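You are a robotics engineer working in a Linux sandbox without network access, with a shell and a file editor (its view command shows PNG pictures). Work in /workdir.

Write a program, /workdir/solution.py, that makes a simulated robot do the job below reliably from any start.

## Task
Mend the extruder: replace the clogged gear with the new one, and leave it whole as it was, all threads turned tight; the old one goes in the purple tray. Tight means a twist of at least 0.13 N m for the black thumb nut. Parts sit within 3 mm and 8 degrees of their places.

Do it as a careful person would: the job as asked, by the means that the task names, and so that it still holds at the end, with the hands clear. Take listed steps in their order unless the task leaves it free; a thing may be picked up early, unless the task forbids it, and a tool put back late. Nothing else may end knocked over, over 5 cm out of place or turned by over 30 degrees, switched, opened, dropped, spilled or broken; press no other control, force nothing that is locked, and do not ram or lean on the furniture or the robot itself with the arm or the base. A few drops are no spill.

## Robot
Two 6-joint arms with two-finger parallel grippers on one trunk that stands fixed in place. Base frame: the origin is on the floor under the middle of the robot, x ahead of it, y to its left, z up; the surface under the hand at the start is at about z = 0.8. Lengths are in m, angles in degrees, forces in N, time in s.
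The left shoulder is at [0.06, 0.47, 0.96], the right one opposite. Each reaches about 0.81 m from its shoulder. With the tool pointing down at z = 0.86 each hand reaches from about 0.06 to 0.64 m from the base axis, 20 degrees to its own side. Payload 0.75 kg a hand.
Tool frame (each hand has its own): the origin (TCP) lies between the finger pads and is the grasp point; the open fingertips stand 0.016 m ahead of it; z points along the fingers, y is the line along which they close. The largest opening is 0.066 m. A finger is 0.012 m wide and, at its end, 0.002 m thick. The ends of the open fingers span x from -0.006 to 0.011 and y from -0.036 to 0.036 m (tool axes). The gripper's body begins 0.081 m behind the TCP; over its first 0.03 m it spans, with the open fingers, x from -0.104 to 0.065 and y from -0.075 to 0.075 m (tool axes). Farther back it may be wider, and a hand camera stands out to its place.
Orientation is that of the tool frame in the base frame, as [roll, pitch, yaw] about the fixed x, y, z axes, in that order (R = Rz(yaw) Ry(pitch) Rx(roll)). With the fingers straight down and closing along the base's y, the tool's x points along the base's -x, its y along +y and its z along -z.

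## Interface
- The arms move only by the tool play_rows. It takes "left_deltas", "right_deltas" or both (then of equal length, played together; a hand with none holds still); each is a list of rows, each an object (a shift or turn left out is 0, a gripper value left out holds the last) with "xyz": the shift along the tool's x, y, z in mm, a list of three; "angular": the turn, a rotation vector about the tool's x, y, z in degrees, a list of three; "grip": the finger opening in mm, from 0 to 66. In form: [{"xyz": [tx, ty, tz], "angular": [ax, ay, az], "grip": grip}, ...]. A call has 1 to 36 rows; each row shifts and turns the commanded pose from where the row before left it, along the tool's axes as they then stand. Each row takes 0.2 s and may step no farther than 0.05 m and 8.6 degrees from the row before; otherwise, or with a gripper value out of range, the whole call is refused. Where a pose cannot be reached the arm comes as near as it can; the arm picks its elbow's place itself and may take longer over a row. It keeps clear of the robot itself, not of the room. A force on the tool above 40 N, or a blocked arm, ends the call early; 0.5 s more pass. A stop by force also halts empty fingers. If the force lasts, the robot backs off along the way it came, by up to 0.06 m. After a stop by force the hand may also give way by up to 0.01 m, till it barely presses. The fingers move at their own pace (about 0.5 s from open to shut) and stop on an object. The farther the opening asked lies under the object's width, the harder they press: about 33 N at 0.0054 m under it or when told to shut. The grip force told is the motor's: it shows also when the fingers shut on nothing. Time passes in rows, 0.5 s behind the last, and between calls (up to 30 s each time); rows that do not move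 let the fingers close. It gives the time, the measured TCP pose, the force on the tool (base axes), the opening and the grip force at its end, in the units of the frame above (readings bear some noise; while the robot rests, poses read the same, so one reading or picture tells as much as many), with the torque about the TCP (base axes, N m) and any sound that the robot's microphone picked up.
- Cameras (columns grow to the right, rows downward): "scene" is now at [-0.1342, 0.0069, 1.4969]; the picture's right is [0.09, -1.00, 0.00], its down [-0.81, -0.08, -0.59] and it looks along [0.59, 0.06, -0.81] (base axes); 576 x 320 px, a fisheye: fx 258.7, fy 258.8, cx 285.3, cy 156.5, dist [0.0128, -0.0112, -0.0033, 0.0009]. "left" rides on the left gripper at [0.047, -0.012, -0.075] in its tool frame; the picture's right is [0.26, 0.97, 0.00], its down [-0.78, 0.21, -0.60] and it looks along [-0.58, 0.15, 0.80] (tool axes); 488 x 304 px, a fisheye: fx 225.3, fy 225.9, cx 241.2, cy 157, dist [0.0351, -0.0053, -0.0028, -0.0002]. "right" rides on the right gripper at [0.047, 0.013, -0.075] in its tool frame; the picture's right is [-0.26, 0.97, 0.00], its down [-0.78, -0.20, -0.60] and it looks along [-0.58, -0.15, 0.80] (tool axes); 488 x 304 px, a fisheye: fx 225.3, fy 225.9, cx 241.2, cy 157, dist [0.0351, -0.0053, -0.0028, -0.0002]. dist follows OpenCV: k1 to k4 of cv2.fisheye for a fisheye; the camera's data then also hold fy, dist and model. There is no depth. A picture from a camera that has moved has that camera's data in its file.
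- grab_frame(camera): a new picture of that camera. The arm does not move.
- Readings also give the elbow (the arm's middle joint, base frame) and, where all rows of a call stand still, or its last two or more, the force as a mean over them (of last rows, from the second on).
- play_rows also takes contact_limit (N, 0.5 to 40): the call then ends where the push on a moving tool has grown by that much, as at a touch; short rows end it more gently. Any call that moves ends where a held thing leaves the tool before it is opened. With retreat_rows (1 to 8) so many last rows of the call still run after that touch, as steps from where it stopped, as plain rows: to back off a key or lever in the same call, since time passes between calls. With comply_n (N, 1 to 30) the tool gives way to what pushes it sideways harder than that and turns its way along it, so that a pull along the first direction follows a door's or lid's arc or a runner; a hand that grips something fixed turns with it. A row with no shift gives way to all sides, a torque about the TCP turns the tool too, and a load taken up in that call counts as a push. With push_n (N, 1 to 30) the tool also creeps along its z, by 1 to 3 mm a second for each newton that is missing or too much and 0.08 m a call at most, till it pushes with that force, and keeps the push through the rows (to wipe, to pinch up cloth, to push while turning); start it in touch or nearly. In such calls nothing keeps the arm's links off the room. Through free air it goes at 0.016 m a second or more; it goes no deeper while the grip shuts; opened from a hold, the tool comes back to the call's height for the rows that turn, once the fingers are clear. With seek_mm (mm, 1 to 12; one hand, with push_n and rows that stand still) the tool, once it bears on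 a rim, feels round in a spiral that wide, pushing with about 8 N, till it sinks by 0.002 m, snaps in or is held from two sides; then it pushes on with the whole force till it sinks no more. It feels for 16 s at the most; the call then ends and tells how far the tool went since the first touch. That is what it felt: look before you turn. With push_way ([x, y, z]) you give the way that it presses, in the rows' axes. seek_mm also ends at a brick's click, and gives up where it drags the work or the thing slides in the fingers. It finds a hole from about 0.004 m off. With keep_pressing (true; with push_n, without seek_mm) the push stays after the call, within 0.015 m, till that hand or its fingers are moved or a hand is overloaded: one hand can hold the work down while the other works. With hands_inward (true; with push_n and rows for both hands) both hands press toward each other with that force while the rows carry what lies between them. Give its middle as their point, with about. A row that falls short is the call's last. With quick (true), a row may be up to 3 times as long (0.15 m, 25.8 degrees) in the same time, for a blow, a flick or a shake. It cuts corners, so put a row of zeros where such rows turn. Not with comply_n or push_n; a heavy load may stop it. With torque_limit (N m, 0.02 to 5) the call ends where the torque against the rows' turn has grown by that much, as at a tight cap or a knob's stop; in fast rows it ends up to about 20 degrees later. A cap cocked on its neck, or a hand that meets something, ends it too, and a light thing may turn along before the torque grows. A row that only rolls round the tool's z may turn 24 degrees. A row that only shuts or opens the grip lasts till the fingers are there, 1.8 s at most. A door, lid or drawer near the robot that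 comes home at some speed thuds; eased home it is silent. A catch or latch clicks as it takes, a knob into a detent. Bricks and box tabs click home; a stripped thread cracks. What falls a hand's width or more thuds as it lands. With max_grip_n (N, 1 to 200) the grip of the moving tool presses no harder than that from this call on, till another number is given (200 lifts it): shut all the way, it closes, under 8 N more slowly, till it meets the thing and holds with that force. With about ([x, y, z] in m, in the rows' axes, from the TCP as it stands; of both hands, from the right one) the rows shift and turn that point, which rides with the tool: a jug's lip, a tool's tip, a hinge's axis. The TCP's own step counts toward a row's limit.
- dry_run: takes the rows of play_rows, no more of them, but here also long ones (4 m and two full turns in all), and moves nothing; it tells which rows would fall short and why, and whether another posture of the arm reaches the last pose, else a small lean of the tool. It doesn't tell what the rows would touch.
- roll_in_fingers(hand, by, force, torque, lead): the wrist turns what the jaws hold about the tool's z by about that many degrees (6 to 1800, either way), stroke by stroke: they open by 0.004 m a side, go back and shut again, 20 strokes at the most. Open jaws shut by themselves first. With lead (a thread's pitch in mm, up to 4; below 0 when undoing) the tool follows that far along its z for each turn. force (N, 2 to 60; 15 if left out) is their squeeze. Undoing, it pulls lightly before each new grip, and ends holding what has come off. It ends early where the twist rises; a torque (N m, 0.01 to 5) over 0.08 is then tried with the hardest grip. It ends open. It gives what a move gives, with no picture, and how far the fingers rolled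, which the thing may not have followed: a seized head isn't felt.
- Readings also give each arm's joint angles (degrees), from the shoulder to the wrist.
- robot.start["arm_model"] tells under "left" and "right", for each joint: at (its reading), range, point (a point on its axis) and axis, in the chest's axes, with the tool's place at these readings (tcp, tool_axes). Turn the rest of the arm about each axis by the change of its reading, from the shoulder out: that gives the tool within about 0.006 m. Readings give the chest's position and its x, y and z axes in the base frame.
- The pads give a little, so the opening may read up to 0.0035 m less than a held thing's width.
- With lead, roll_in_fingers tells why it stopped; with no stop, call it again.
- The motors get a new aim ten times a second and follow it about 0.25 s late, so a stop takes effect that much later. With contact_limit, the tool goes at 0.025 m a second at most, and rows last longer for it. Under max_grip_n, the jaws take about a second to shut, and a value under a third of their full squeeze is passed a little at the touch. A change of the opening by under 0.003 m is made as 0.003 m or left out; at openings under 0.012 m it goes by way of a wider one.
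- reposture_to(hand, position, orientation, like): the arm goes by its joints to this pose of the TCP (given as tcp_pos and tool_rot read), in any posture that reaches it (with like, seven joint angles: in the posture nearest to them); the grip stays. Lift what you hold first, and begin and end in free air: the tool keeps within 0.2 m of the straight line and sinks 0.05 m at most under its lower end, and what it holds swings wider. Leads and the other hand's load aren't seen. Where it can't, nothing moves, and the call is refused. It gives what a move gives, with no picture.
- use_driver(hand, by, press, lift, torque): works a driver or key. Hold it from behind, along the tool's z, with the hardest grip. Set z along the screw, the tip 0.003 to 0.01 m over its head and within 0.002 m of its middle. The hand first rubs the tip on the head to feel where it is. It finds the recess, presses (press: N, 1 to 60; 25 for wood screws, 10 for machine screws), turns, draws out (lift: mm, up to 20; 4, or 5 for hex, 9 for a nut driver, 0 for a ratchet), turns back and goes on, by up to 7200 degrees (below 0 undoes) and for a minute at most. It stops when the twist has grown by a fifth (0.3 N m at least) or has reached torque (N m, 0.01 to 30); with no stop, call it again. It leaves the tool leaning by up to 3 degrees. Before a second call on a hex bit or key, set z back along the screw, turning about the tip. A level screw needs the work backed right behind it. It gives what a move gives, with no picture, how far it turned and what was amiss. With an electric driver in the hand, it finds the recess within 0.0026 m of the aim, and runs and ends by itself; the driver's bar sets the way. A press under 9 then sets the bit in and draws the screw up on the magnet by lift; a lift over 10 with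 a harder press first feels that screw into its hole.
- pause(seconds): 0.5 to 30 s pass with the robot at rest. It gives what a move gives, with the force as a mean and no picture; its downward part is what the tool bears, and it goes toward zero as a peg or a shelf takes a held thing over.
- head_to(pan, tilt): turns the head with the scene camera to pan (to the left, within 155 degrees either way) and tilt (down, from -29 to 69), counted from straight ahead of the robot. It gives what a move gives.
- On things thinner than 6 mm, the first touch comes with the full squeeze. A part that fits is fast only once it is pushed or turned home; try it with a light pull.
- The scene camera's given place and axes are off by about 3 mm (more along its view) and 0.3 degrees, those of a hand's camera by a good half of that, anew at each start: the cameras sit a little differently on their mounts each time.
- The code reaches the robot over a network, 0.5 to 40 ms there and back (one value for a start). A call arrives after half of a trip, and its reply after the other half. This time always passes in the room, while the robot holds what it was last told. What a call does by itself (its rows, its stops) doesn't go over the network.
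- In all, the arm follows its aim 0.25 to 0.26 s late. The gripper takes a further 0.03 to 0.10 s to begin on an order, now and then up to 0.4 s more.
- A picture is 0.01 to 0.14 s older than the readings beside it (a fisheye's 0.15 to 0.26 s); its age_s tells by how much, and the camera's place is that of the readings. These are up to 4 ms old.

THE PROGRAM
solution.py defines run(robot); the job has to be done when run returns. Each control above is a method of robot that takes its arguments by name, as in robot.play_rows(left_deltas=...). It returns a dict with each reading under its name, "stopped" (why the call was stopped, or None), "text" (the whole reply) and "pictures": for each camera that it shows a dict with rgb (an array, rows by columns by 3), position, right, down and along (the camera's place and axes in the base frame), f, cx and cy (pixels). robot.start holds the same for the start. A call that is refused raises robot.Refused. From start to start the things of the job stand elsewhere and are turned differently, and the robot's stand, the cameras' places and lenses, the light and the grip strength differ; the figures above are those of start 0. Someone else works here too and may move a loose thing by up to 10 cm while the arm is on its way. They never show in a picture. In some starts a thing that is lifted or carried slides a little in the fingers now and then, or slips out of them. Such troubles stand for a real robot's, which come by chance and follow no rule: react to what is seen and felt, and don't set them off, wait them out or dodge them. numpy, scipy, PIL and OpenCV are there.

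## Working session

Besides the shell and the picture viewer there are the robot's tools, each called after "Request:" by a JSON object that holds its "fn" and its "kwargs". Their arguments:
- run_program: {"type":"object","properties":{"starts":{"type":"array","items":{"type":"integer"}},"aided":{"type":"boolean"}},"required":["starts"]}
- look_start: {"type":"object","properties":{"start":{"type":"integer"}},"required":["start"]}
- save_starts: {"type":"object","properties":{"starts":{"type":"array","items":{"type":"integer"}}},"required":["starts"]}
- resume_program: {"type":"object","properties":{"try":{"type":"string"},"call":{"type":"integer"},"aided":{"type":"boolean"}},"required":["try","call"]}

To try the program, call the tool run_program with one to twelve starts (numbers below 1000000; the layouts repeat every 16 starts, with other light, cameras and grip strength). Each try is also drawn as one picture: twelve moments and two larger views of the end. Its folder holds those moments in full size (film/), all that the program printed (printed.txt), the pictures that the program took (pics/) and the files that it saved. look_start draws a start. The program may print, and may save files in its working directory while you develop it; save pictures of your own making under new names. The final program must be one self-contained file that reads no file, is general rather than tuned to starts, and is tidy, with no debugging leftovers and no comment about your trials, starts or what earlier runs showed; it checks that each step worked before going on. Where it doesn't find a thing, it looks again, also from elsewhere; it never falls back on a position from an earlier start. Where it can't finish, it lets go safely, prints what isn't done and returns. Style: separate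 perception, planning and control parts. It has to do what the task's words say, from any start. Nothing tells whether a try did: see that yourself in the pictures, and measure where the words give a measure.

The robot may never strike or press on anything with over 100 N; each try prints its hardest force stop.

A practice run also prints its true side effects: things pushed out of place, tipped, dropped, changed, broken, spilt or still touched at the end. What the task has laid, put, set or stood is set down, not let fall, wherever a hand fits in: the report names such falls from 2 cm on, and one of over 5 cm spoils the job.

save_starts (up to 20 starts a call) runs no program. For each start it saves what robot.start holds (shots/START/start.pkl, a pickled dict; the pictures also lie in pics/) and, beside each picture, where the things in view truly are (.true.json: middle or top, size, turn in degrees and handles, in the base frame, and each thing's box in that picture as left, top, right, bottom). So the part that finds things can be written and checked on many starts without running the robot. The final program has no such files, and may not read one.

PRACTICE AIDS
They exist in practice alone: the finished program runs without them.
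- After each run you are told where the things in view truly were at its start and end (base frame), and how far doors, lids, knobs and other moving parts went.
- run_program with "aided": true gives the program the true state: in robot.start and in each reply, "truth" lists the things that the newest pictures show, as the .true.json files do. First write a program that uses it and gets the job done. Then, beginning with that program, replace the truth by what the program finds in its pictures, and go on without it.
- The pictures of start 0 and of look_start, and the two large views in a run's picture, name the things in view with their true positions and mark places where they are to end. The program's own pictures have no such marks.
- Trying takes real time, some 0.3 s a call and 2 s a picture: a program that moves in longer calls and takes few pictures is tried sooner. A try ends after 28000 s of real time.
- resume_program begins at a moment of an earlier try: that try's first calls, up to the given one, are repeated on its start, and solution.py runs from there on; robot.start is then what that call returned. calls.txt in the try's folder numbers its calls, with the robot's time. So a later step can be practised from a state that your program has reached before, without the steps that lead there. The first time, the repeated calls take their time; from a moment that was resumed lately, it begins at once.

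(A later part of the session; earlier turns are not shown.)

```bash
cd /workdir; cat src/d_fit.py src/e_find.py
```

```text
# ---------------------------------------------------------------- perception: pictures

class Picture:
    """A fisheye picture with the pose of its camera and the bodies that ride in front of it."""

    def __init__(self, data, pose=None, riders=()):
        self.rgb = np.asarray(data['rgb']).astype(np.float32)
        self.height, self.width = self.rgb.shape[:2]
        self.focus = np.array([data['f'], data['fy']])
        self.centre = np.array([data['cx'], data['cy']])
        self.lens = np.array(data['dist'])
        self.pose = camera_pose(data) if pose is None else pose
        self.riders = list(riders)
        self.log = np.log(cv2.GaussianBlur(self.rgb, (0, 0), .6) + 8)

    def bend(self, angle):
        return angle * np.polyval([*self.lens[::-1], 1], angle ** 2)

    def project(self, points):
        seen = apply(inverse(self.pose), points)
        off = np.maximum(norm(seen[..., :2]), 1e-9)
        return seen[..., :2] * (self.bend(np.arctan2(off, seen[..., 2])) / off)[..., None] * self.focus + self.centre

    def rays(self, pixels):
        flat = (np.asarray(pixels, float) - self.centre) / self.focus
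        bent = angle = np.maximum(norm(flat), 1e-9)
        for _ in range(5):
            angle = angle * bent / self.bend(angle)
        rays = np.concatenate([flat * (np.sin(angle) / bent)[..., None], np.cos(angle)[..., None]], -1)
        return rays @ self.pose[:3, :3].T

    def on_level(self, pixels, z):
        rays, eye = self.rays(pixels), self.pose[:3, 3]
        return eye + rays * ((z - eye[2]) / np.minimum(rays[..., 2], -1e-3))[..., None]

    def holds(self, pixels, margin=5):
        inside = (pixels > margin) & (pixels < [self.width - margin, self.height - margin])
        return inside.all(-1) & (norm(pixels - self.centre) < .49 * self.width - margin)

    @staticmethod
    def sample(image, pixels):
        pixels = pixels.astype(np.float32)
        return cv2.remap(image, pixels[..., 0], pixels[..., 1], cv2.INTER_LINEAR, borderMode=cv2.BORDER_REPLICATE)

    def cast(self, bodies, rays):
        """Distance to the first solid along each ray, and its number (the last number: none)."""
        reach = []
        for solids, pose in bodies:
            eye, turned = apply(inverse(pose), self.pose[:3, 3]), rays @ pose[:3, :3]
            reach += [solid.hit(eye, turned) for solid in solids]
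        reach = np.array(reach + [np.full(len(rays), 1e9)])
        return reach.min(0), reach.argmin(0)


def camera_pose(data):
    axes = nearest_rotation([data['right'], data['down'], data['along']]).T
    return frame(axes, 1000 * np.array(data['position']))


class Outline:
    """Points on the visible edges of a body, with the change of colour expected across each."""

    def __init__(self, picture, solids, pose, others=(), spacing=2.5):
        bodies = [(solids, pose), *others, *picture.riders]
        every = [solid for group, _ in bodies for solid in group]
        eye = apply(inverse(pose), picture.pose[:3, 3])
        pieces = [s.edges(eye, spacing * norm(s.middle - eye) / picture.focus[0]) for s in solids if s.sharp]
        points, ways = (np.vstack(piece) for piece in zip(*pieces))
        sight = apply(pose, points) - picture.pose[:3, 3]
        seen = picture.cast(bodies, unit(sight))[0] > norm(sight) - .3
        points, ways = points[seen], ways[seen]
        pixels = picture.project(apply(pose, points))
        normals = unit(picture.project(apply(pose, points + .01 * ways)) - pixels)[:, ::-1] * [-1, 1]
        beside = np.vstack([pixels + step * normals for step in (-2.2, -.4, .4, 2.2)])
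        found = picture.cast(bodies, picture.rays(beside))[1].reshape(4, -1)
        shades = np.log(np.array([solid.colour for solid in every] + [WOOD]) + 8.)[found]
        change = shades[2] - shades[1]
        clean = (shades[0] == shades[1]).all(1) & (shades[2] == shades[3]).all(1)
        own = (found[1:3] < len(solids)).astype(int)
        keep = clean & own.any(0) & (norm(change) > .45) & picture.holds(pixels)
        if picture.riders and len(points):
            ring = np.vstack([pixels + 3 * heading(angle) for angle in (0, 90, 180, 270)])
            covered = picture.cast(picture.riders, picture.rays(ring))[0] < 1e8
            keep &= ~covered.reshape(4, -1).any(0)
        self.points, self.pixels, self.normals, self.change = points[keep], pixels[keep], normals[keep], change[keep]
        self.outward = (own[0] - own[1])[keep]
        self.picture, self.offset, self.clear = picture, np.zeros(len(self)), np.zeros(len(self))

    def __len__(self):
        return len(self.points)

    def contrast(self, pixels, gap=1.2):
        """The share of the expected change that shows across each of its pixels (one row a point)."""
        step, log = gap * self.normals[:, None], self.picture.log
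        change = Picture.sample(log, pixels + step) - Picture.sample(log, pixels - step)
        return (change * self.change[:, None]).sum(-1) / (self.change ** 2).sum(-1)[:, None]

    def best_slide(self, radius):
        """The slide in the picture that lays the most points on fitting edges, and their share."""
        steps = np.arange(-radius, radius + .1, 1.5)
        slides = np.stack(np.meshgrid(steps, steps), -1).reshape(-1, 2)
        score = np.clip(self.contrast(self.pixels[:, None] + slides, 1.6) / .45, -.3, 1).mean(0)
        return slides[score.argmax()], score.max()

    def measure(self, radius):
        """Finds how far along its normal each point's edge lies, and how clear that edge is."""
        steps = np.arange(-radius, radius + .01, .5)
        contrast = self.contrast(self.pixels[:, None] + steps[:, None] * self.normals[:, None])
        best = (np.minimum(contrast, 1.2) * (1 - .3 * (steps / radius) ** 2)).argmax(1)
        offset, clear = steps[best], np.clip((contrast[np.arange(len(self)), best] - .1) / .25, 0, 1)
        across = np.linspace(-2.2, 2.2, 12)
        for _ in range(2):
            line = self.pixels[:, None] + (offset[:, None] + across)[..., None] * self.normals[:, None]
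            colours = Picture.sample(self.picture.rgb, line)
            jump = colours[:, -1] - colours[:, 0]
            share = ((colours - colours[:, :1]) * jump[:, None]).sum(-1) / ((jump ** 2).sum(-1)[:, None] + 1)
            offset = offset + np.clip(4.4 * (.5 - np.clip(share, 0, 1).mean(1)), -.7, .7)
        self.offset, self.clear = offset, clear

    def misses(self, pose):
        """By how many pixels the points miss their measured edges if the body has this pose."""
        return ((self.picture.project(apply(pose, self.points)) - self.pixels) * self.normals).sum(1) - self.offset


def slide_onto(picture, solids, guesses, radius, others=()):
    """The guessed pose that suits the picture best, slid by up to so many pixels."""
    best, best_score = guesses[0], -1
    for guess in guesses:
        outline = Outline(picture, solids, guess, others, 3.5)
        if len(outline) >= 8:
            slide, score = outline.best_slide(radius)
            if score > best_score:
                middle = apply(guess, outline.points.mean(0))
                eye, ray = picture.pose[:3, 3], picture.rays(picture.project(middle) + slide)
                reach = (middle - eye)[2] / ray[2] if ray[2] < -.6 else norm(middle - eye)
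                best, best_score = shift(*eye + reach * ray - middle) @ guess, score
    return best


def fit(picture, solids, pose, doubt, others=(), radii=(5, 3, 2, 1.5)):
    """Draws a body's pose onto the edges in the picture, allowing for blur that swells or shrinks the body.

    The doubt (three shifts and three turns in the base's axes) says how far off the given pose may be.
    Gives the pose and the share of its outline that was found.
    """
    pivot = shift(*np.mean([solid.middle for solid in solids if solid.sharp], 0))
    prior, share = pose @ pivot, 0.
    stiffness = np.diag(1 / np.r_[doubt, .6] ** 2)

    def moved(step):
        middle = pose @ pivot
        return frame(turn(step[3:6]) @ middle[:3, :3], middle[:3, 3] + step[:3]) @ inverse(pivot)

    for radius in radii:
        outline = Outline(picture, solids, pose, others)
        if len(outline) < 8:
            return pose, 0.
        outline.measure(radius)
        start = outline.misses(pose)
        slopes = np.array([(outline.misses(moved(.01 * axis)) - start) / .01 for axis in np.eye(6)] + [outline.outward]).T
        away, step = np.r_[difference(pose @ pivot, prior), 0], np.zeros(7)
        for scale in radius * np.array([1, .5, .3, .25, .25]):
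            weight = outline.clear / (1 + ((start + slopes @ step) / scale) ** 2) ** 2 / (.25 * radius + .3) ** 2
            step = -np.linalg.solve(slopes.T @ (weight[:, None] * slopes) + stiffness,
                                    slopes.T @ (weight * start) + stiffness @ away)
        pose = moved(step)
        share = np.mean(outline.clear * (abs(start + slopes @ step) < .9))
    return pose, share


def track(picture, solids, pose, doubt, others=(), guesses=None, radius=30):
    """Fits a body where it was; if that is not convincing, also from the best of some guesses."""
    near = fit(picture, solids, pose, doubt, others)
    if near[1] > .75:
        return near
    start = slide_onto(picture, solids, guesses or [pose], radius, others)
    return max(near, fit(picture, solids, start, doubt, others), key=lambda found: found[1])


# ---------------------------------------------------------------- perception: finding things on the table

FARTHEST = 620.                               # no hand gets farther ahead


def tints(colours, wood):
    """How much lighter, redder and yellower than the table's wood the colours are."""
    change = np.log(np.asarray(colours, np.float32) + 8) - np.log(np.asarray(wood, np.float32) + 8)
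    return change @ np.array([[.15, 1, 0], [.15, -1, 1], [.15, 0, -1]], np.float32)


class TopView:
    """A picture laid out flat on a level, as tints on a square grid."""

    def __init__(self, picture, middle, radius, level, cell):
        self.picture, self.cell = picture, cell
        steps = np.arange(-radius, radius + .1, cell)
        xs, ys = np.meshgrid(middle[0] + steps, middle[1] + steps, indexing='ij')
        self.points = np.stack([xs, ys, 0 * xs + level], -1)
        pixels = picture.project(self.points)
        self.seen = picture.holds(pixels) & ~self.covers(picture.riders)
        colours = Picture.sample(picture.rgb, pixels)
        shown = colours[self.seen]
        brown = shown[(shown[:, 0] > 1.12 * shown[:, 1]) & (shown[:, 1] > 1.05 * shown[:, 2])]
        bright = brown[brown[:, 0] >= .6 * np.percentile(brown[:, 0], 90)] if len(brown) > 20 else [WOOD]
        self.tints = tints(colours, np.median(bright, 0)) * self.seen[..., None]

    def first_hits(self, bodies, points):
        rays = unit(points.reshape(-1, 3) - self.picture.pose[:3, 3])
        return self.picture.cast(bodies, rays)[1].reshape(points.shape[:2])

    def covers(self, bodies):
        return self.first_hits(bodies, self.points) < sum(len(solids) for solids, _ in bodies)

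    def blank(self, bodies, margin=5):
        """Leaves out what is known already."""
        covered = ndimage.binary_dilation(self.covers(bodies), iterations=int(margin / self.cell) + 1)
        self.seen &= ~covered
        self.tints[covered] = 0

    def likeness(self, solids, pose, size):
        """For each cell, how like the body the view is if the body stands there."""
        half = int(size / self.cell)
        steps = self.cell * np.arange(-half, half + 1)
        patch = np.stack(np.meshgrid(pose[0, 3] + steps, pose[1, 3] + steps, self.points[0, 0, 2], indexing='ij'), -1)
        hits = self.first_hits([(solids, pose)], patch[:, :, 0])
        blur = .8 * norm(pose[:3, 3] - self.picture.pose[:3, 3]) / self.picture.focus[0] / self.cell
        model = cv2.GaussianBlur(tints([solid.colour for solid in solids] + [WOOD], WOOD)[hits], (0, 0), blur)
        window = ndimage.binary_dilation(hits < len(solids), iterations=int(6 / self.cell)).astype(np.float32)

        def summed(image, kernel):
            return cv2.filter2D(np.ascontiguousarray(image), -1, kernel, borderType=cv2.BORDER_CONSTANT)

        shared = sum(summed(self.tints[..., i], model[..., i].copy()) for i in range(3))
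        return 2 * shared / ((model ** 2).sum() + summed((self.tints ** 2).sum(-1), window) + 1e-6)

    def best_places(self, solids, pose, size, yaws=(0,), count=3):
        """The poses that suit the view best, with their likeness; the body keeps its height and tilt."""
        turned = [pose @ spin(yaw) for yaw in yaws]
        scores = np.array([self.likeness(solids, trial, size) for trial in turned])
        scores[:, self.points[..., 0] > FARTHEST] = -1
        places = []
        for _ in range(count):
            k, i, j = np.unravel_index(scores.argmax(), scores.shape)
            places.append((shift(*(self.points[i, j, :2] - pose[:2, 3])) @ turned[k], scores[k, i, j]))
            scores[:, norm(self.points - self.points[i, j]) < .6 * size] = -1
        return places


def candidates(picture, solids, guess, radius, period, known=(), count=3):
    """Where a body may stand within the radius of a guess, the likeliest place first; period 0 means round."""
    corners = np.vstack([solid.corners for solid in solids])
    level = guess[2, 3] + .8 * corners[:, 2].max()
    size = norm(corners[:, :2]).max() + .6 * corners[:, 2].max() + 8
    cell = float(np.clip(.7 * norm(guess[:3, 3] - picture.pose[:3, 3]) / picture.focus[0], 1.2, 2.5))
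    view = TopView(picture, guess[:2, 3], radius + size / 2, level, cell)
    view.blank(known)
    found = []
    for pose, _ in view.best_places(solids, guess, size, range(0, max(period, 1), 15), count):
        near = TopView(picture, pose[:2, 3], size + 20, level, cell)
        near.blank(known)
        found += near.best_places(solids, pose, size, range(-12, 13, 3) if period else (0,), 1)
    return sorted(found, key=lambda place: -place[1])
```

```bash
cd /workdir; cat src/f_bench.py src/g_plan.py
```

```text
# ---------------------------------------------------------------- perception: what is where

CLOSE_DOUBT, ROUGH_DOUBT, WILD_DOUBT = (3, 3, 1.5, .4, .4, 3), (6, 6, 2, .4, .4, 5), (8, 8, 6, 3, 3, 6)
LEAST_SHARE, LEAST_LIKENESS = .45, .55
PAD_DEPTH = 13.                               # how far ahead of the TCP the pads press


class Rest:
    """A way to rest on the table: the pose over a level frame, how high to pinch, and from which sides (none: any)."""

    def __init__(self, name, pose=np.eye(4), pinch=0., sides=()):
        self.name, self.pose, self.pinch, self.sides = name, pose, pinch, sides


class Thing:
    """Something on the table. After a turn by its period it looks the same; period 0 means round."""

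    def __init__(self, name, solids, period):
        self.name, self.solids, self.period = name, solids, period
        self.pose, self.rest = None, Rest('upright')

    def foot(self, pose=None):
        """The level frame on the table over which it rests."""
        foot = (self.pose if pose is None else pose) @ inverse(self.rest.pose)
        return standing(foot[:2, 3], yaw_of(foot))

    def rested(self, pose=None):
        return self.foot(pose) @ self.rest.pose


class Part(Thing):
    """A part that goes on a pin of the extruder. It has a pose while it is loose, and a level while on its pin."""

    def __init__(self, name, shape, period, pin, seat, entry, rests, across, width, opening, sides):
        super().__init__(name, shape(0, 0, 0), period)
        self.shape, self.pin, self.seat, self.entry, self.level = shape, pin, seat, entry, seat
        self.across, self.width, self.opening, self.sides = across, width, opening, sides
        self.rests, self.rest = rests, rests[0]

    def is_upright(self):
        return self.rest is self.rests[0]

    def grasp(self, side, lean=0.):
        """Its pose in the frame of a tool that takes it with this yaw and lean, the fingertips clear of the table."""
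        tool = shift(z=self.rest.pinch) @ hand(side, lean) @ shift(-self.across, 0, -PAD_DEPTH)
        lowest = apply(tool, finger_solids(0)[0].corners)[:, 2].min()
        return inverse(shift(z=max(1.5 - lowest, 0)) @ tool) @ self.rest.pose


class Extruder(Thing):
    """The motor with the parts that are on it."""

    def __init__(self, parts):
        self.name, self.period, self.parts = 'extruder', 360, parts
        self.pose, self.rest = None, Rest('upright')
        self.station = None                   # the spot at which it is worked on

    def shape(self, flank=False, but=None):
        mounted = [part for part in self.parts if part.level is not None and part is not but]
        return motor_solids(flank) + [solid for part in mounted for solid in part.shape(part.level, *part.pin)]

    solids = property(shape)


def standing(spot, yaw=0.):
    return shift(*spot[:2], TABLE) @ spin(yaw)


def round_rests(radius, height, waist, pinches):
    """A round part stands upright, lies on its side with its top towards -x, or stands on its head."""
    return [Rest('upright', pinch=pinches[0]),
            Rest('on its side', frame(turn([0, -90, 0]), (waist, 0, radius)), radius, (0, 180)),
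            Rest('on its head', frame(turn([0, 180, 0]), (0, 0, height)), pinches[1])]


def make_nut(name, stud):
    return Part(name, nut_solids, 0, stud, NUT_SEAT, THREAD_START, round_rests(10, 13, 8.5, (7.3, 5.5)), .7, 18.5, 35, ())


def make_gear(name, colour):
    return Part(name, lambda z, x, y: gear_solids(z, colour), 0, (0, 0), GEAR_SEAT, SHAFT_TOP,
                round_rests(7.5, 20, 11, (15, 12)), 2, 13.3, 26, (45, 225))


def make_cover():
    sides = (90, 180, 0, 270)
    return Part('cover', lambda z, x, y: cover_solids(z), 180, (0, 0), COVER_SEAT, STUD_TOP,
                [Rest('upright', pinch=5.5, sides=sides)], 2.5, 41.2, 56, sides)


class Ground:
    """A map of the table: how far each place is from the clutter and from the edge."""
    CELL, CLUTTER_HEIGHT = 5., 45.

    def __init__(self, picture, known):
        view = TopView(picture, (450, 0), 550, TABLE, self.CELL)
        view.blank(known, 8)
        nearest = ndimage.distance_transform_edt(~view.seen, return_distances=False, return_indices=True)
        wood = (abs(cv2.blur(view.tints, (2, 2))) < (.21, .13, .11)).all(-1)[tuple(nearest)]
        patches = ndimage.label(ndimage.binary_opening(wood & picture.holds(picture.project(view.points)), iterations=2))[0]
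        top = patches == np.bincount(patches[patches > 0]).argmax()
        table = cv2.fillConvexPoly(np.zeros(top.shape, np.uint8), cv2.convexHull(cv2.findNonZero(top.astype(np.uint8))), 1) > 0
        self.corner = view.points[0, 0, :2]
        self.edge = self.CELL * ndimage.distance_transform_edt(table)
        self.clutter = self.CELL * ndimage.distance_transform_edt(wood | (self.edge < 15))

    def read(self, layer, points):
        cells = np.clip(np.round((points[..., :2] - self.corner) / self.CELL).astype(int), 0, len(layer) - 1)
        return layer[cells[..., 0], cells[..., 1]]

    def to_edge(self, points):
        return self.read(self.edge, points)

    def to_clutter(self, points):
        return np.hypot(self.read(self.clutter, points), np.maximum(points[..., 2] - TABLE - self.CLUTTER_HEIGHT, 0))


class Bench:
    """All that is known about the things of the job."""

    def __init__(self):
        self.nuts = [make_nut('first nut', STUDS[0]), make_nut('second nut', STUDS[1])]
        self.cover, self.old_gear, self.new_gear = make_cover(), make_gear('old gear', SOOT), make_gear('new gear', BRASS)
        self.new_gear.level = None
        self.extruder = Extruder([self.old_gear, self.new_gear, self.cover, *self.nuts])
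        self.tray = Thing('tray', tray_solids(), 180)
        self.ground = None

    def things(self, but=()):
        return [thing for thing in (self.extruder, self.tray, *self.extruder.parts)
                if thing.pose is not None and thing not in but]

    def bodies(self, but=()):
        return [(thing.solids, thing.pose) for thing in self.things(but)]

    def place_of(self, part):
        return part.pose if part.level is None else self.extruder.pose @ shift(*part.pin, part.level)

    def gap(self, points, but=()):
        """How far the points are from the clutter and from the things."""
        gaps = self.ground.to_clutter(points)
        for solids, pose in self.bodies(but):
            local = apply(inverse(pose), points)
            for solid in solids:
                outside = np.maximum(solid.corners.min(0) - local, local - solid.corners.max(0))
                gaps = np.minimum(gaps, norm(np.maximum(outside, 0)))
        return gaps

    def floor(self, points):
        """How low these points of a hand and its load may be on their way."""
        top = max(solid.corners[:, 2].max() for solid in self.extruder.solids)
        over_extruder = norm(points[:, :2] - self.extruder.pose[:2, 3]) < 62
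        over_clutter = self.ground.read(self.ground.clutter, points) < 15
        return TABLE + np.where(over_extruder, top + 9, np.where(over_clutter, self.ground.CLUTTER_HEIGHT + 12, 30))

    def survey(self, picture):
        """Finds the things in a picture from the head; says whether the extruder and the tray were in it."""
        for thing in (self.extruder, self.tray, self.new_gear):
            solids = thing.shape(flank=True) if thing is self.extruder else thing.solids
            thing.pose = None
            pose, likeness = candidates(picture, solids, standing((380, 0)), 400, thing.period, self.bodies())[0]
            if likeness > LEAST_LIKENESS:
                thing.pose = pose
        if self.extruder.pose is None or self.tray.pose is None:
            return False
        self.ground = Ground(picture, self.bodies())
        return True

    def sees(self, picture, thing, doubt=CLOSE_DOUBT, guesses=None):
        """Follows a thing from where it was; says whether it is still about there."""
        if guesses is None:
            yaws = (0, -6, 6, -12, 12) if thing.period or thing.rest.sides else (0,)
            guesses = [thing.foot() @ spin(yaw) @ thing.rest.pose for yaw in yaws]
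        pose, share = track(picture, thing.solids, thing.rested(), doubt, self.bodies(but=[thing]), guesses)
        if share > LEAST_SHARE:
            thing.pose = pose
        return share > LEAST_SHARE

    def see(self, picture, thing, doubt=CLOSE_DOUBT, guesses=None):
        if not self.sees(picture, thing, doubt, guesses):
            raise Missing(thing)

    def outlines_of_extruder(self, pictures):
        """Its outline in each picture that shows it, and its pose in the last; either end may be the lever's."""
        options = []
        for flip in (0, 180):
            pose, outlines = self.extruder.pose @ spin(flip), []
            for picture in pictures:
                start = self.extruder.rested(pose)
                guesses = [start @ spin(yaw) for yaw in (0, -6, 6, -12, 12)]
                found, share = track(picture, self.extruder.solids, start, WILD_DOUBT, guesses=guesses, radius=45)
                if share > LEAST_SHARE:
                    pose = found
                    outlines.append(Outline(picture, self.extruder.solids, pose))
                    outlines[-1].measure(1.5)
            options.append((sum((outline.clear - .5).sum() for outline in outlines), outlines, pose))
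        return max(options, key=lambda option: option[0])[1:]

    def level_on_pin(self, picture, part, guess):
        """How high a part sits on its pin; None if it is not there."""
        rest = [(self.extruder.shape(but=part), self.extruder.pose)]
        start = self.extruder.pose @ shift(*part.pin, guess)
        pose, share = fit(picture, part.solids, start, (.3, .3, 4, .01, .01, .01), rest)
        return (inverse(self.extruder.pose) @ pose)[2, 3] if share > LEAST_SHARE else None

    def search(self, picture, thing, centre, radius):
        """Looks for a thing anywhere within a circle; says whether it is found."""
        for other in self.things(but=[thing]):
            if norm(other.pose[:2, 3] - centre[:2]) < radius + 30:
                self.sees(picture, other, ROUGH_DOUBT)
        before = thing.pose
        for pose, likeness in candidates(picture, thing.solids, standing(centre), radius, thing.period,
                                         self.bodies(but=[thing])):
            if likeness > LEAST_LIKENESS and norm(pose[:2, 3] - centre[:2]) < radius + 20:
                thing.pose = pose
                if thing.period == 180 and before is not None:
                    thing.pose = pose @ spin(180 * round(wrap(yaw_of(before) - yaw_of(pose)) / 180))
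                if self.sees(picture, thing, ROUGH_DOUBT):
                    return True
        thing.pose = before
        return False


# ---------------------------------------------------------------- planning

WRIST, SPAN = 200., 585.                      # from the wrist to the TCP, and at most from the shoulder to the wrist
EASY_REACH = 520.                             # so far from the shoulder the work is done
CRUISE = TABLE + 130                          # with the TCP so high, hand and load clear everything
MOST_ROLL, MOST_LEAN = 160., 45
LEVER_WAY = ((100, 75, 72), (72, 66, 74), (56, 58, 74), (39, 53.5, 74), (39, 53.5, 74))      # back, height, lean
VIEWS = ((0, 0, 0, 90), (0, 0, 140, 0), (65, 28, 20, 0), (0, 32, 0, 0), (-65, 28, -20, 0), (0, 0, -140, 0), (0, 0, 0, 0))


def outward(shoulder, pose):
    return bearing(pose[:3, 3] - shoulder)


def distance(shoulder, pose):
    return norm(pose[:2, 3] - shoulder[:2])


def roll_for(shoulder, tool):
    return wrap(yaw_of(tool @ hand(0)) - outward(shoulder, tool))


def in_reach(shoulder, tool):
    return norm(apply(tool, (0, 0, -WRIST)) - shoulder) <= SPAN


def leaned(shoulder, tool, ahead=0.):
    """The tool's pose, leaned outward about a point so far ahead of it, as far as it takes to reach it."""
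    axis, pivot = np.r_[heading(outward(shoulder, tool) - 90), 0], shift(*apply(tool, (0, 0, ahead)))
    for lean in range(0, 70, 2):
        pose = pivot @ frame(turn(lean * axis)) @ inverse(pivot) @ tool
        if in_reach(shoulder, pose):
            break
    return pose


def raised(shoulder, tool):
    """The tool's pose, drawn back along its axis to the cruising height."""
    return leaned(shoulder, tool @ shift(z=max(CRUISE - tool[2, 3], 0) / tool[2, 2]))


def low_way(shoulder, bench, tools, points):
    """The tool's poses, each just so high that these points, which ride with it, clear the things."""
    heights = [tool[2, 3] + (bench.floor(apply(tool, points)) - apply(tool, points)[:, 2]).max() for tool in tools]
    return [leaned(shoulder, shift(z=height - tool[2, 3]) @ tool)
            for tool, height in zip(tools, ndimage.maximum_filter1d(heights, 3))]


def overview(shoulder, spot, roll=0., height=190.):
    """A pose from which the hand's camera has the table round a spot in view."""
    tool = standing(spot) @ hand(bearing(spot[:2] - shoulder[:2]) + roll) @ shift(45, 0, -height)
    return leaned(shoulder, tool, height)


def views_of(shoulder, extruder):
    """Poses with the extruder in view that differ in every joint: leaned to several sides, rolled and set back."""
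    middle, out = shift(*extruder[:2, 3], TABLE + 55), outward(shoulder, extruder)
    return [leaned(shoulder, middle @ hand(out + side, lean) @ spin(-roll) @ shift(back, 0, -85), 85)
            for side, lean, roll, back in VIEWS]


def hand_points(opening):
    """Points on the fingers, the gripper's body, its cameras and the line of sight, in the tool's frame."""
    fingers = [finger.corners for back in (5, -15, -40, -65) for finger in finger_solids(opening, back)]
    body = [(x, y, -81) for x in (-22, 22) for y in np.linspace(-75, 75, 9)]
    cameras = [(x, y, z) for x, z in ((45, -81), (65, -81), (65, -110), (-60, -90), (-104, -96), (-114, -117))
               for y in (-24, 0, 24)]
    return np.vstack([*fingers, body, cameras, np.linspace((47, 0, -75), (8, 0, 0), 6)])


def least_lean(shoulder, part, places, side):
    """The least lean with which the part can be held at all the places; None if it is out of reach."""
    for lean in range(0, MOST_LEAN + 1, 3):
        if all(in_reach(shoulder, place @ inverse(part.grasp(side, lean))) for place in places):
            return lean
    return None


def side_on_pin(shoulder, bench, part):
    """The yaw against the extruder at which the fingers have room to take a part off its pin or put it on."""
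    rolls = [abs(roll_for(shoulder, bench.extruder.pose @ hand(side))) for side in part.sides]
    return min(zip(part.sides, rolls), key=lambda option: (option[1] > MOST_ROLL - 10, part.sides.index(option[0])))[0]


def best_grasp(shoulder, bench, part, opening, wish=0.):
    """The grasp that leaves the hand the most room to take a loose part, with about the wished roll if it can."""
    out = outward(shoulder, part.pose) - yaw_of(part.foot())
    points, options = hand_points(opening), []
    for rank, side in enumerate(part.rest.sides or out + np.arange(-150, 151, 15)):
        roll, lean = wrap(side - out), least_lean(shoulder, part, [part.pose], side)
        if lean is None or abs(roll) > MOST_ROLL:
            continue
        tool = part.pose @ inverse(part.grasp(side, lean))
        swept = np.vstack([apply(tool @ shift(z=-back), points) for back in (0, 25, 50, 80)])
        cost = lean - 2 * min(bench.gap(swept, but=[part]).min(), 22) + .02 * abs(roll - wish)
        cost += 2 * rank * bool(part.rest.sides)
        if part.period:
            cost += 100 * (abs(roll_for(shoulder, bench.extruder.pose @ hand(side))) > MOST_ROLL - 8)
        options.append((cost, side, lean))
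    return part.grasp(*min(options)[1:]) if options else None


def free_spot(bench, shoulders, near, radius):
    """A spot for a part of this radius that is near the given one, well clear of all else and within each reach."""
    spots = grid(np.arange(150, 600, 10.), np.arange(-450, 451, 10.)).reshape(-1, 2)
    points = np.c_[spots, np.full(len(spots), TABLE + 5)]
    room = np.minimum(bench.gap(points), bench.ground.to_edge(points) + 10) - radius
    cost = norm(spots - near[:2]) + 3 * np.maximum(65 - room, 0) + 1000 * (room < 30)
    cost += 20 * np.maximum(105 + radius - norm(spots - bench.extruder.pose[:2, 3]), 0)
    for shoulder in shoulders:
        cost += 20 * np.maximum(abs(norm(spots - shoulder[:2]) - EASY_REACH + 100) - 100, 0)
    return spots[cost.argmin()]


def spot_in_tray(shoulder, tray):
    """The spot on the tray's floor that is nearest to the arm and still leaves the fingers room."""
    towards = apply(inverse(tray), shoulder)[:2]
    share = np.clip((distance(shoulder, tray) - EASY_REACH) / 60, 0, 1)
    return apply(tray, (*(share * np.clip(25 * unit(towards), (-22, -8), (22, 8))), TRAY_FLOOR))


def slide_room(bench, poses):
    """The least gap that the extruder keeps in these poses."""
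    outline = [(x, y, 5) for x in (-21, 0, 21) for y in (-21, 0, 21)] + [(LEVER_X, -45, 45), (4, 29, 45)]
    points = np.vstack([apply(pose, outline) for pose in poses])
    return min(bench.gap(points, but=[bench.extruder]).min(), bench.ground.to_edge(points).min() - 10)


def slid(pose, way, count=8):
    return [shift(*(share * way)) @ pose for share in np.linspace(0, 1, count + 1)[1:]]


def nearer_nut(shoulder, bench):
    return min(bench.nuts, key=lambda nut: distance(shoulder, bench.place_of(nut)))


def working_place(shoulder, bench):
    """The shortest free way along which the extruder slides into easy reach."""
    pose, options = bench.extruder.pose, []
    for way in grid(*[np.arange(-200, 201, 10.)] * 2).reshape(-1, 2):
        goal = shift(*way) @ pose
        if EASY_REACH - 70 < distance(shoulder, goal) < EASY_REACH - 10:
            around = min(slide_room(bench, [goal]), 45)
            options.append((norm(way) - 2 * around - 10 * min(slide_room(bench, slid(pose, way)), 15), way))
    if not options:
        raise Trouble('the extruder is out of reach')
    return min(options, key=lambda option: option[0])[1]


def poses_before_lever(shoulder, extruder):
    """Two poses in the arm's own plane from which the way to the lever begins."""
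    yaw = outward(shoulder, extruder)
    return [shift(*(extruder[:2, 3] - back * heading(yaw)), TABLE + z) @ hand(yaw, lean)
            for back, z, lean in ((200, 170, 30), (125, 105, 72))]


def lever_poses(extruder):
    """The way of the hand that holds the extruder by its lever."""
    return [extruder @ shift(LEVER_X, -back, z) @ hand(90, lean) for back, z, lean in LEVER_WAY]


def clockwise(angle):
    """The turn to the same yaw that does not undo a nut, unless it is a slight one."""
    return (angle - 12) % 360 - 348


def holding_place(worker, helper, bench, nut):
    """How to slide the extruder by this nut, and to which yaw to turn it then, so that the helper can hold its lever."""
    pose, pivot = bench.extruder.pose, bench.place_of(nut)[:2, 3]
    corridor = np.vstack([apply(tool @ shift(z=-back), hand_points(34))
                          for tool in lever_poses(np.eye(4))[::3] for back in (0, 30)])
    options = []
    for way in grid(*[np.arange(-195, 196, 15.)] * 2).reshape(-1, 2):
        spot = pivot + way
        if not (330 < norm(spot - worker[:2]) < EASY_REACH + 5 and 520 < norm(spot - helper[:2]) < 735):
            continue
        moved = shift(*way) @ pose
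        for aside in (0, -12, 12):
            angle = clockwise(bearing(spot - helper[:2]) - 90 + aside - yaw_of(pose))
            goal = about(moved, nut.pin, angle)
            if distance(worker, goal) > EASY_REACH + 5:
                continue
            swept = slid(pose, way) + [about(moved, nut.pin, share * angle) for share in np.linspace(0, 1, 24)]
            room = bench.gap(apply(goal, corridor), but=[bench.extruder]).min()
            cost = norm(way) + 4 * abs(aside) - 12 * min(slide_room(bench, swept), 22) - 12 * min(room, 25)
            options.append((cost, way, yaw_of(goal)))
    if not options:
        raise Trouble('there is no place where both arms reach the extruder')
    return min(options, key=lambda option: option[0])[1:]
```

```bash
cd /workdir; cat src/h_arm.py
```

```text
# ---------------------------------------------------------------- control: the arms

LEAST_ELBOW = 20.
OFFSET_DOUBT = np.array([1, 1.2, 1.5, 3, 2.5, 6])                                   # how far a joint's reading may be off
GAINS = np.array([55, 265, 227, 15, 37, 10.4])                                      # N m for each radian of lag
LAG = np.array([[-.28, -1.1, -.35, -.2, -.4, -.35], [.28, .2, .55, .2, 0, .35]])    # going down, going up


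class Chain:
    """The kinematics of one arm; its last joint counts against the tool's z."""

    def __init__(self, start, side):
        model = start['arm_model'][side]
        self.joints = [i for i, axis in enumerate(model['axis']) if np.any(axis)]
        chest = frame(nearest_rotation(start['chest axes']).T, 1000 * np.array(start['chest position']))
        self.sense = np.r_[np.ones(5), -np.sign(np.dot(model['axis'][-1], model['tool_axes'][2]))]
        self.home = self.sense * np.array(model['at'], float)[self.joints]
        self.limits = np.sort(self.sense * np.array(model['range'], float)[self.joints].T, 0)
        self.axes = self.sense[:, None] * unit(np.array(model['axis'], float)[self.joints]) @ chest[:3, :3].T
        self.points = apply(chest, 1000 * np.array(model['point'])[self.joints])
        self.tool = chest @ frame(nearest_rotation(model['tool_axes']).T, 1000 * np.array(model['tcp']))
        self.shoulder = self.points[1]

    def forward(self, angles):
        """The tool's pose and how it changes with each joint."""
        pose, axes, points = np.eye(4), [], []
        for axis, point, angle in zip(self.axes, self.points, angles - self.home):
            axes.append(pose[:3, :3] @ axis)
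            points.append(apply(pose, point))
            rotation = turn(axis * angle)
            pose = pose @ frame(rotation, point - rotation @ point)
        pose = pose @ self.tool
        return pose, np.hstack([np.radians(np.cross(axes, pose[:3, 3] - points)), axes]).T

    def solve(self, pose, angles):
        """The joint angles for a pose, next to the given ones; None where there are none."""
        for _ in range(60):
            now, slopes = self.forward(angles)
            miss = difference(pose, now)
            if abs(miss).max() < 1e-3:
                return angles
            step = np.linalg.solve(slopes.T @ slopes + 1e-4 * np.eye(6), slopes.T @ miss)
            angles = angles + step / max(1, abs(step).max() / 20)
        return None

    def solve_rolled(self, pose, angles, roll):
        """The same for the pose's place and z axis, with the last joint at the given angle."""
        now = self.forward(angles)[0]
        found = self.solve(frame(swing(now[:3, 2], pose[:3, 2]) @ now[:3, :3], pose[:3, 3]), angles)
        return None if found is None else np.r_[found[:5], roll]

    def allows(self, angles):
        return angles[2] > LEAST_ELBOW and bool(((angles > self.limits[0] + 2) & (angles < self.limits[1] - 2)).all())


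class Arm:
    """One arm, steered by its joints so that the lag which friction leaves in each can be made up for."""

    def __init__(self, robot, side):
        self.robot, self.side = robot, side
        self.chain = Chain(robot.start, side)
        self.shoulder = self.chain.shoulder
        self.offsets = np.zeros(6)            # from the joints' readings to their true angles
        self.trim = np.zeros(3)               # what is added to a goal to end on it
        self.load = 0.                        # the width of what the fingers hold
        self.take(robot.start)
        self.aim = self.pose                  # the commanded pose, as the readings count
        self.mount = inverse(self.pose) @ camera_pose(robot.start['pictures'][side])

    @property
    def angles(self):
        return self.readings + self.offsets

    @property
    def pose(self):
        return self.chain.forward(self.angles)[0]

    def take(self, reading):
        """Keeps a reading, with the joint angles made finer by the tool's pose."""
        side = self.side
        told = frame(Rotation.from_euler('xyz', reading[side + '_tool_rot'], degrees=True).as_matrix(),
                     1000 * np.array(reading[side + '_tcp_pos']))
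        angles = self.chain.sense * np.array(reading[side + '_joint angles'], float)[self.chain.joints]
        pose, slopes = self.chain.forward(angles)
        self.readings = angles + np.linalg.solve(slopes.T @ slopes + np.eye(6), slopes.T @ difference(told, pose))
        self.opening = 1000 * reading[side + '_width']
        self.twist = reading[side + '_ft_torque'][2]

    def has_lost_load(self):
        return self.opening < self.load - 5

    def play(self, rows):
        for first in range(0, len(rows), 36):
            reply = self.robot.play_rows(**{self.side + '_deltas': rows[first:first + 36]})
            self.take(reply)
            if reply['stopped'] or 'commanded pose is now the measured' in reply['text']:
                self.aim = self.chain.forward(self.readings)[0]
                raise Trouble('the %s arm was stopped: %s' % (self.side, reply['stopped']))
        if self.has_lost_load():
            raise Trouble('the %s hand lost what it held' % self.side)

    def steer(self, path, still=2):
        """Aims the joints at one set of angles after the other."""
        rows = []
        for angles in path:
            goal = self.chain.forward(angles - self.offsets)[0]
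            step = difference(inverse(self.aim) @ goal, np.eye(4))
            count = int(max(norm(step[:3]) / 48, norm(step[3:]) / 8.4)) + 1
            for i in range(count):
                rows.append({'xyz': (turn(-step[3:] * i / count) @ step[:3] / count).tolist(),
                             'angular': (step[3:] / count).tolist()})
            self.aim = goal
        self.play(rows + [{}] * still)

    def follow(self, path, still=2):
        """Takes the joints along a path, each led by its lag."""
        last, lag, led = self.angles, LAG.mean(0), []
        for angles in path:
            lag = np.where(angles > last + .03, LAG[1], np.where(angles < last - .03, LAG[0], lag))
            last = np.where(abs(angles - last) > .03, angles, last)
            led.append(angles + lag)
        self.steer(led, still)

    def angles_for(self, pose):
        angles = self.chain.solve_rolled(pose, self.angles, 0.)
        if angles is not None:
            angles[5] = wrap(-yaw_of(inverse(self.chain.forward(angles)[0]) @ pose))
        if angles is None or not self.chain.allows(angles - self.offsets):
            raise Trouble('a place is out of the %s arm\'s reach' % self.side)
        return angles

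    def path_through(self, poses, step):
        """Joint angles along straight lines through the poses, with the last joint turning evenly."""
        begin, angles, path = self.pose, self.angles, []
        for pose in poses:
            roll = self.angles_for(pose)[5]
            way, lean = pose[:3, 3] - begin[:3, 3], turn_vector(swing(begin[:3, 2], pose[:3, 2]))
            count = int(max(norm(way) / step, norm(lean) / 6, abs(roll - angles[5]) / 6)) + 1
            for share, last in zip(np.arange(1, count + 1) / count, np.linspace(angles[5], roll, count + 1)[1:]):
                between = frame(turn(lean * share) @ begin[:3, :3], begin[:3, 3] + way * share)
                angles = self.chain.solve_rolled(between, angles, last)
                if angles is None:
                    raise Trouble('a way is out of the %s arm\'s reach' % self.side)
                path.append(angles)
            begin = pose
        return path

    def move(self, *poses, step=25., still=2):
        self.follow(self.path_through(poses, step), still)

    def unbend(self, pose):
        """Goes by the joints to a pose in the arm's plane that bends the wrist the other way. Gives the path."""
        ends = [self.angles, self.chain.solve(pose, np.r_[self.angles[:3], 0, -30, 0])]
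        if ends[1] is None or not self.chain.allows(ends[1]):
            raise Trouble('the lever is out of the %s arm\'s reach' % self.side)
        path = np.linspace(*ends, 18)
        path[:, 3] = self.offsets[3]
        self.follow(path, still=0)
        return list(path)

    def land(self, pose, rise=9., free=True, still=3):
        """Comes down on a pose, each joint always from the same side, and learns what it still misses by."""
        goal = shift(*self.trim) @ pose
        aside = 2.5 * heading(outward(self.shoulder, pose) + 90)
        self.move(shift(*aside, rise) @ goal, still=0)
        self.move(shift(z=.65 * rise) @ goal, goal, step=3.5, still=still)
        miss = np.clip(pose[:3, 3] - self.pose[:3, 3], -4, 4) * [1, 1, free]
        self.trim = np.clip(self.trim + .6 * miss, -6, 6)

    def touch_down(self, pose, doubt):
        """Lowers the tool through a pose until something holds it up."""
        self.move(shift(z=doubt) @ pose, step=8)
        lag = self.pose[2, 3] - pose[2, 3] - doubt
        for z in np.arange(doubt - 3, -doubt - 10, -3):
            self.move(shift(z=z) @ pose, still=1)
            if self.pose[2, 3] - pose[2, 3] - z > lag + 2.5:
                return
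        raise Trouble('nothing was there to set the part on')

    def roll(self, angle, still=2, step=23.9):
        """Turns the last joint alone; with the tool down, positive is anticlockwise from above."""
        count = int(abs(angle) / step) + 1
        self.aim = self.aim @ spin(-angle)
        self.play([{'angular': [0, 0, -angle / count]}] * count + [{}] * still)

    def wring(self):
        """Turns a little clockwise, slowly, and gives the twist before it eases off."""
        self.roll(-5, still=0, step=1.1)
        return self.twist

    def press(self, force, aside=(0, 0), still=1):
        """Bears down with about this force from where the arm stands, aiming so far aside."""
        slopes = self.chain.forward(self.angles)[1]
        load = slopes[2] * -force * 180 / np.pi / 1000
        self.steer([self.angles + LAG.mean(0) + np.degrees(load / GAINS) + np.linalg.solve(slopes, [*aside, 0, 0, 0, 0])], still)

    def open(self, opening):
        self.load = 0.
        if abs(opening - self.opening) > 3:
            self.play([{'grip': opening}])

    def shut_on(self, width):
        self.play([{'grip': 0}])
        if abs(self.opening - width) > 3.5:
            raise Trouble('the %s fingers shut on %.0f mm instead of %.0f' % (self.side, self.opening, width))
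        self.load = width

    def picture(self):
        """A new picture, with the joint angles at which it was taken."""
        data = self.robot.grab_frame(camera=self.side)['pictures'][self.side]
        picture = Picture(data, self.pose @ self.mount, [(finger_solids(self.opening), self.pose)])
        picture.readings = self.readings
        return picture

    def calibrate_camera(self):
        """Finds how the camera sits on its mount, from where the fingers show."""
        picture = self.picture()
        picture.riders = []
        pose, share = fit(picture, finger_solids(self.opening, -30), self.pose, (2.5, 2.5, 2.5, .01, .01, .01),
                          radii=(10, 6, 4, 2, 2))
        if share > .4:
            self.mount = shift(*-(inverse(self.pose) @ pose)[:3, 3]) @ self.mount

    def calibrate_joints(self, outlines, pose, doubt):
        """Finds the joints' offsets from outlines of one thing, which stands at about this pose. Gives its pose."""
        def placed(values):
            return shift(*values[6:8]) @ pose @ spin(values[8])

        def misses(values):
            cameras = [self.chain.forward(outline.picture.readings + values[:6])[0] @ self.mount for outline in outlines]
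            return [outline.misses(outline.picture.pose @ inverse(camera) @ placed(values))[outline.clear > .5]
                    for outline, camera in zip(outlines, cameras)]

        def terms(values):
            return np.concatenate([*(miss * 8 / np.sqrt(len(miss)) for miss in misses(values)),
                                   values / np.r_[OFFSET_DOUBT, doubt]])

        values = least_squares(terms, np.r_[self.offsets, 0, 0, 0], loss='soft_l1').x
        if max(np.median(abs(miss)) for miss in misses(values)) > 2.5:
            raise Trouble('the views of the extruder do not agree')
        self.offsets = values[:6]
        return placed(values)
```

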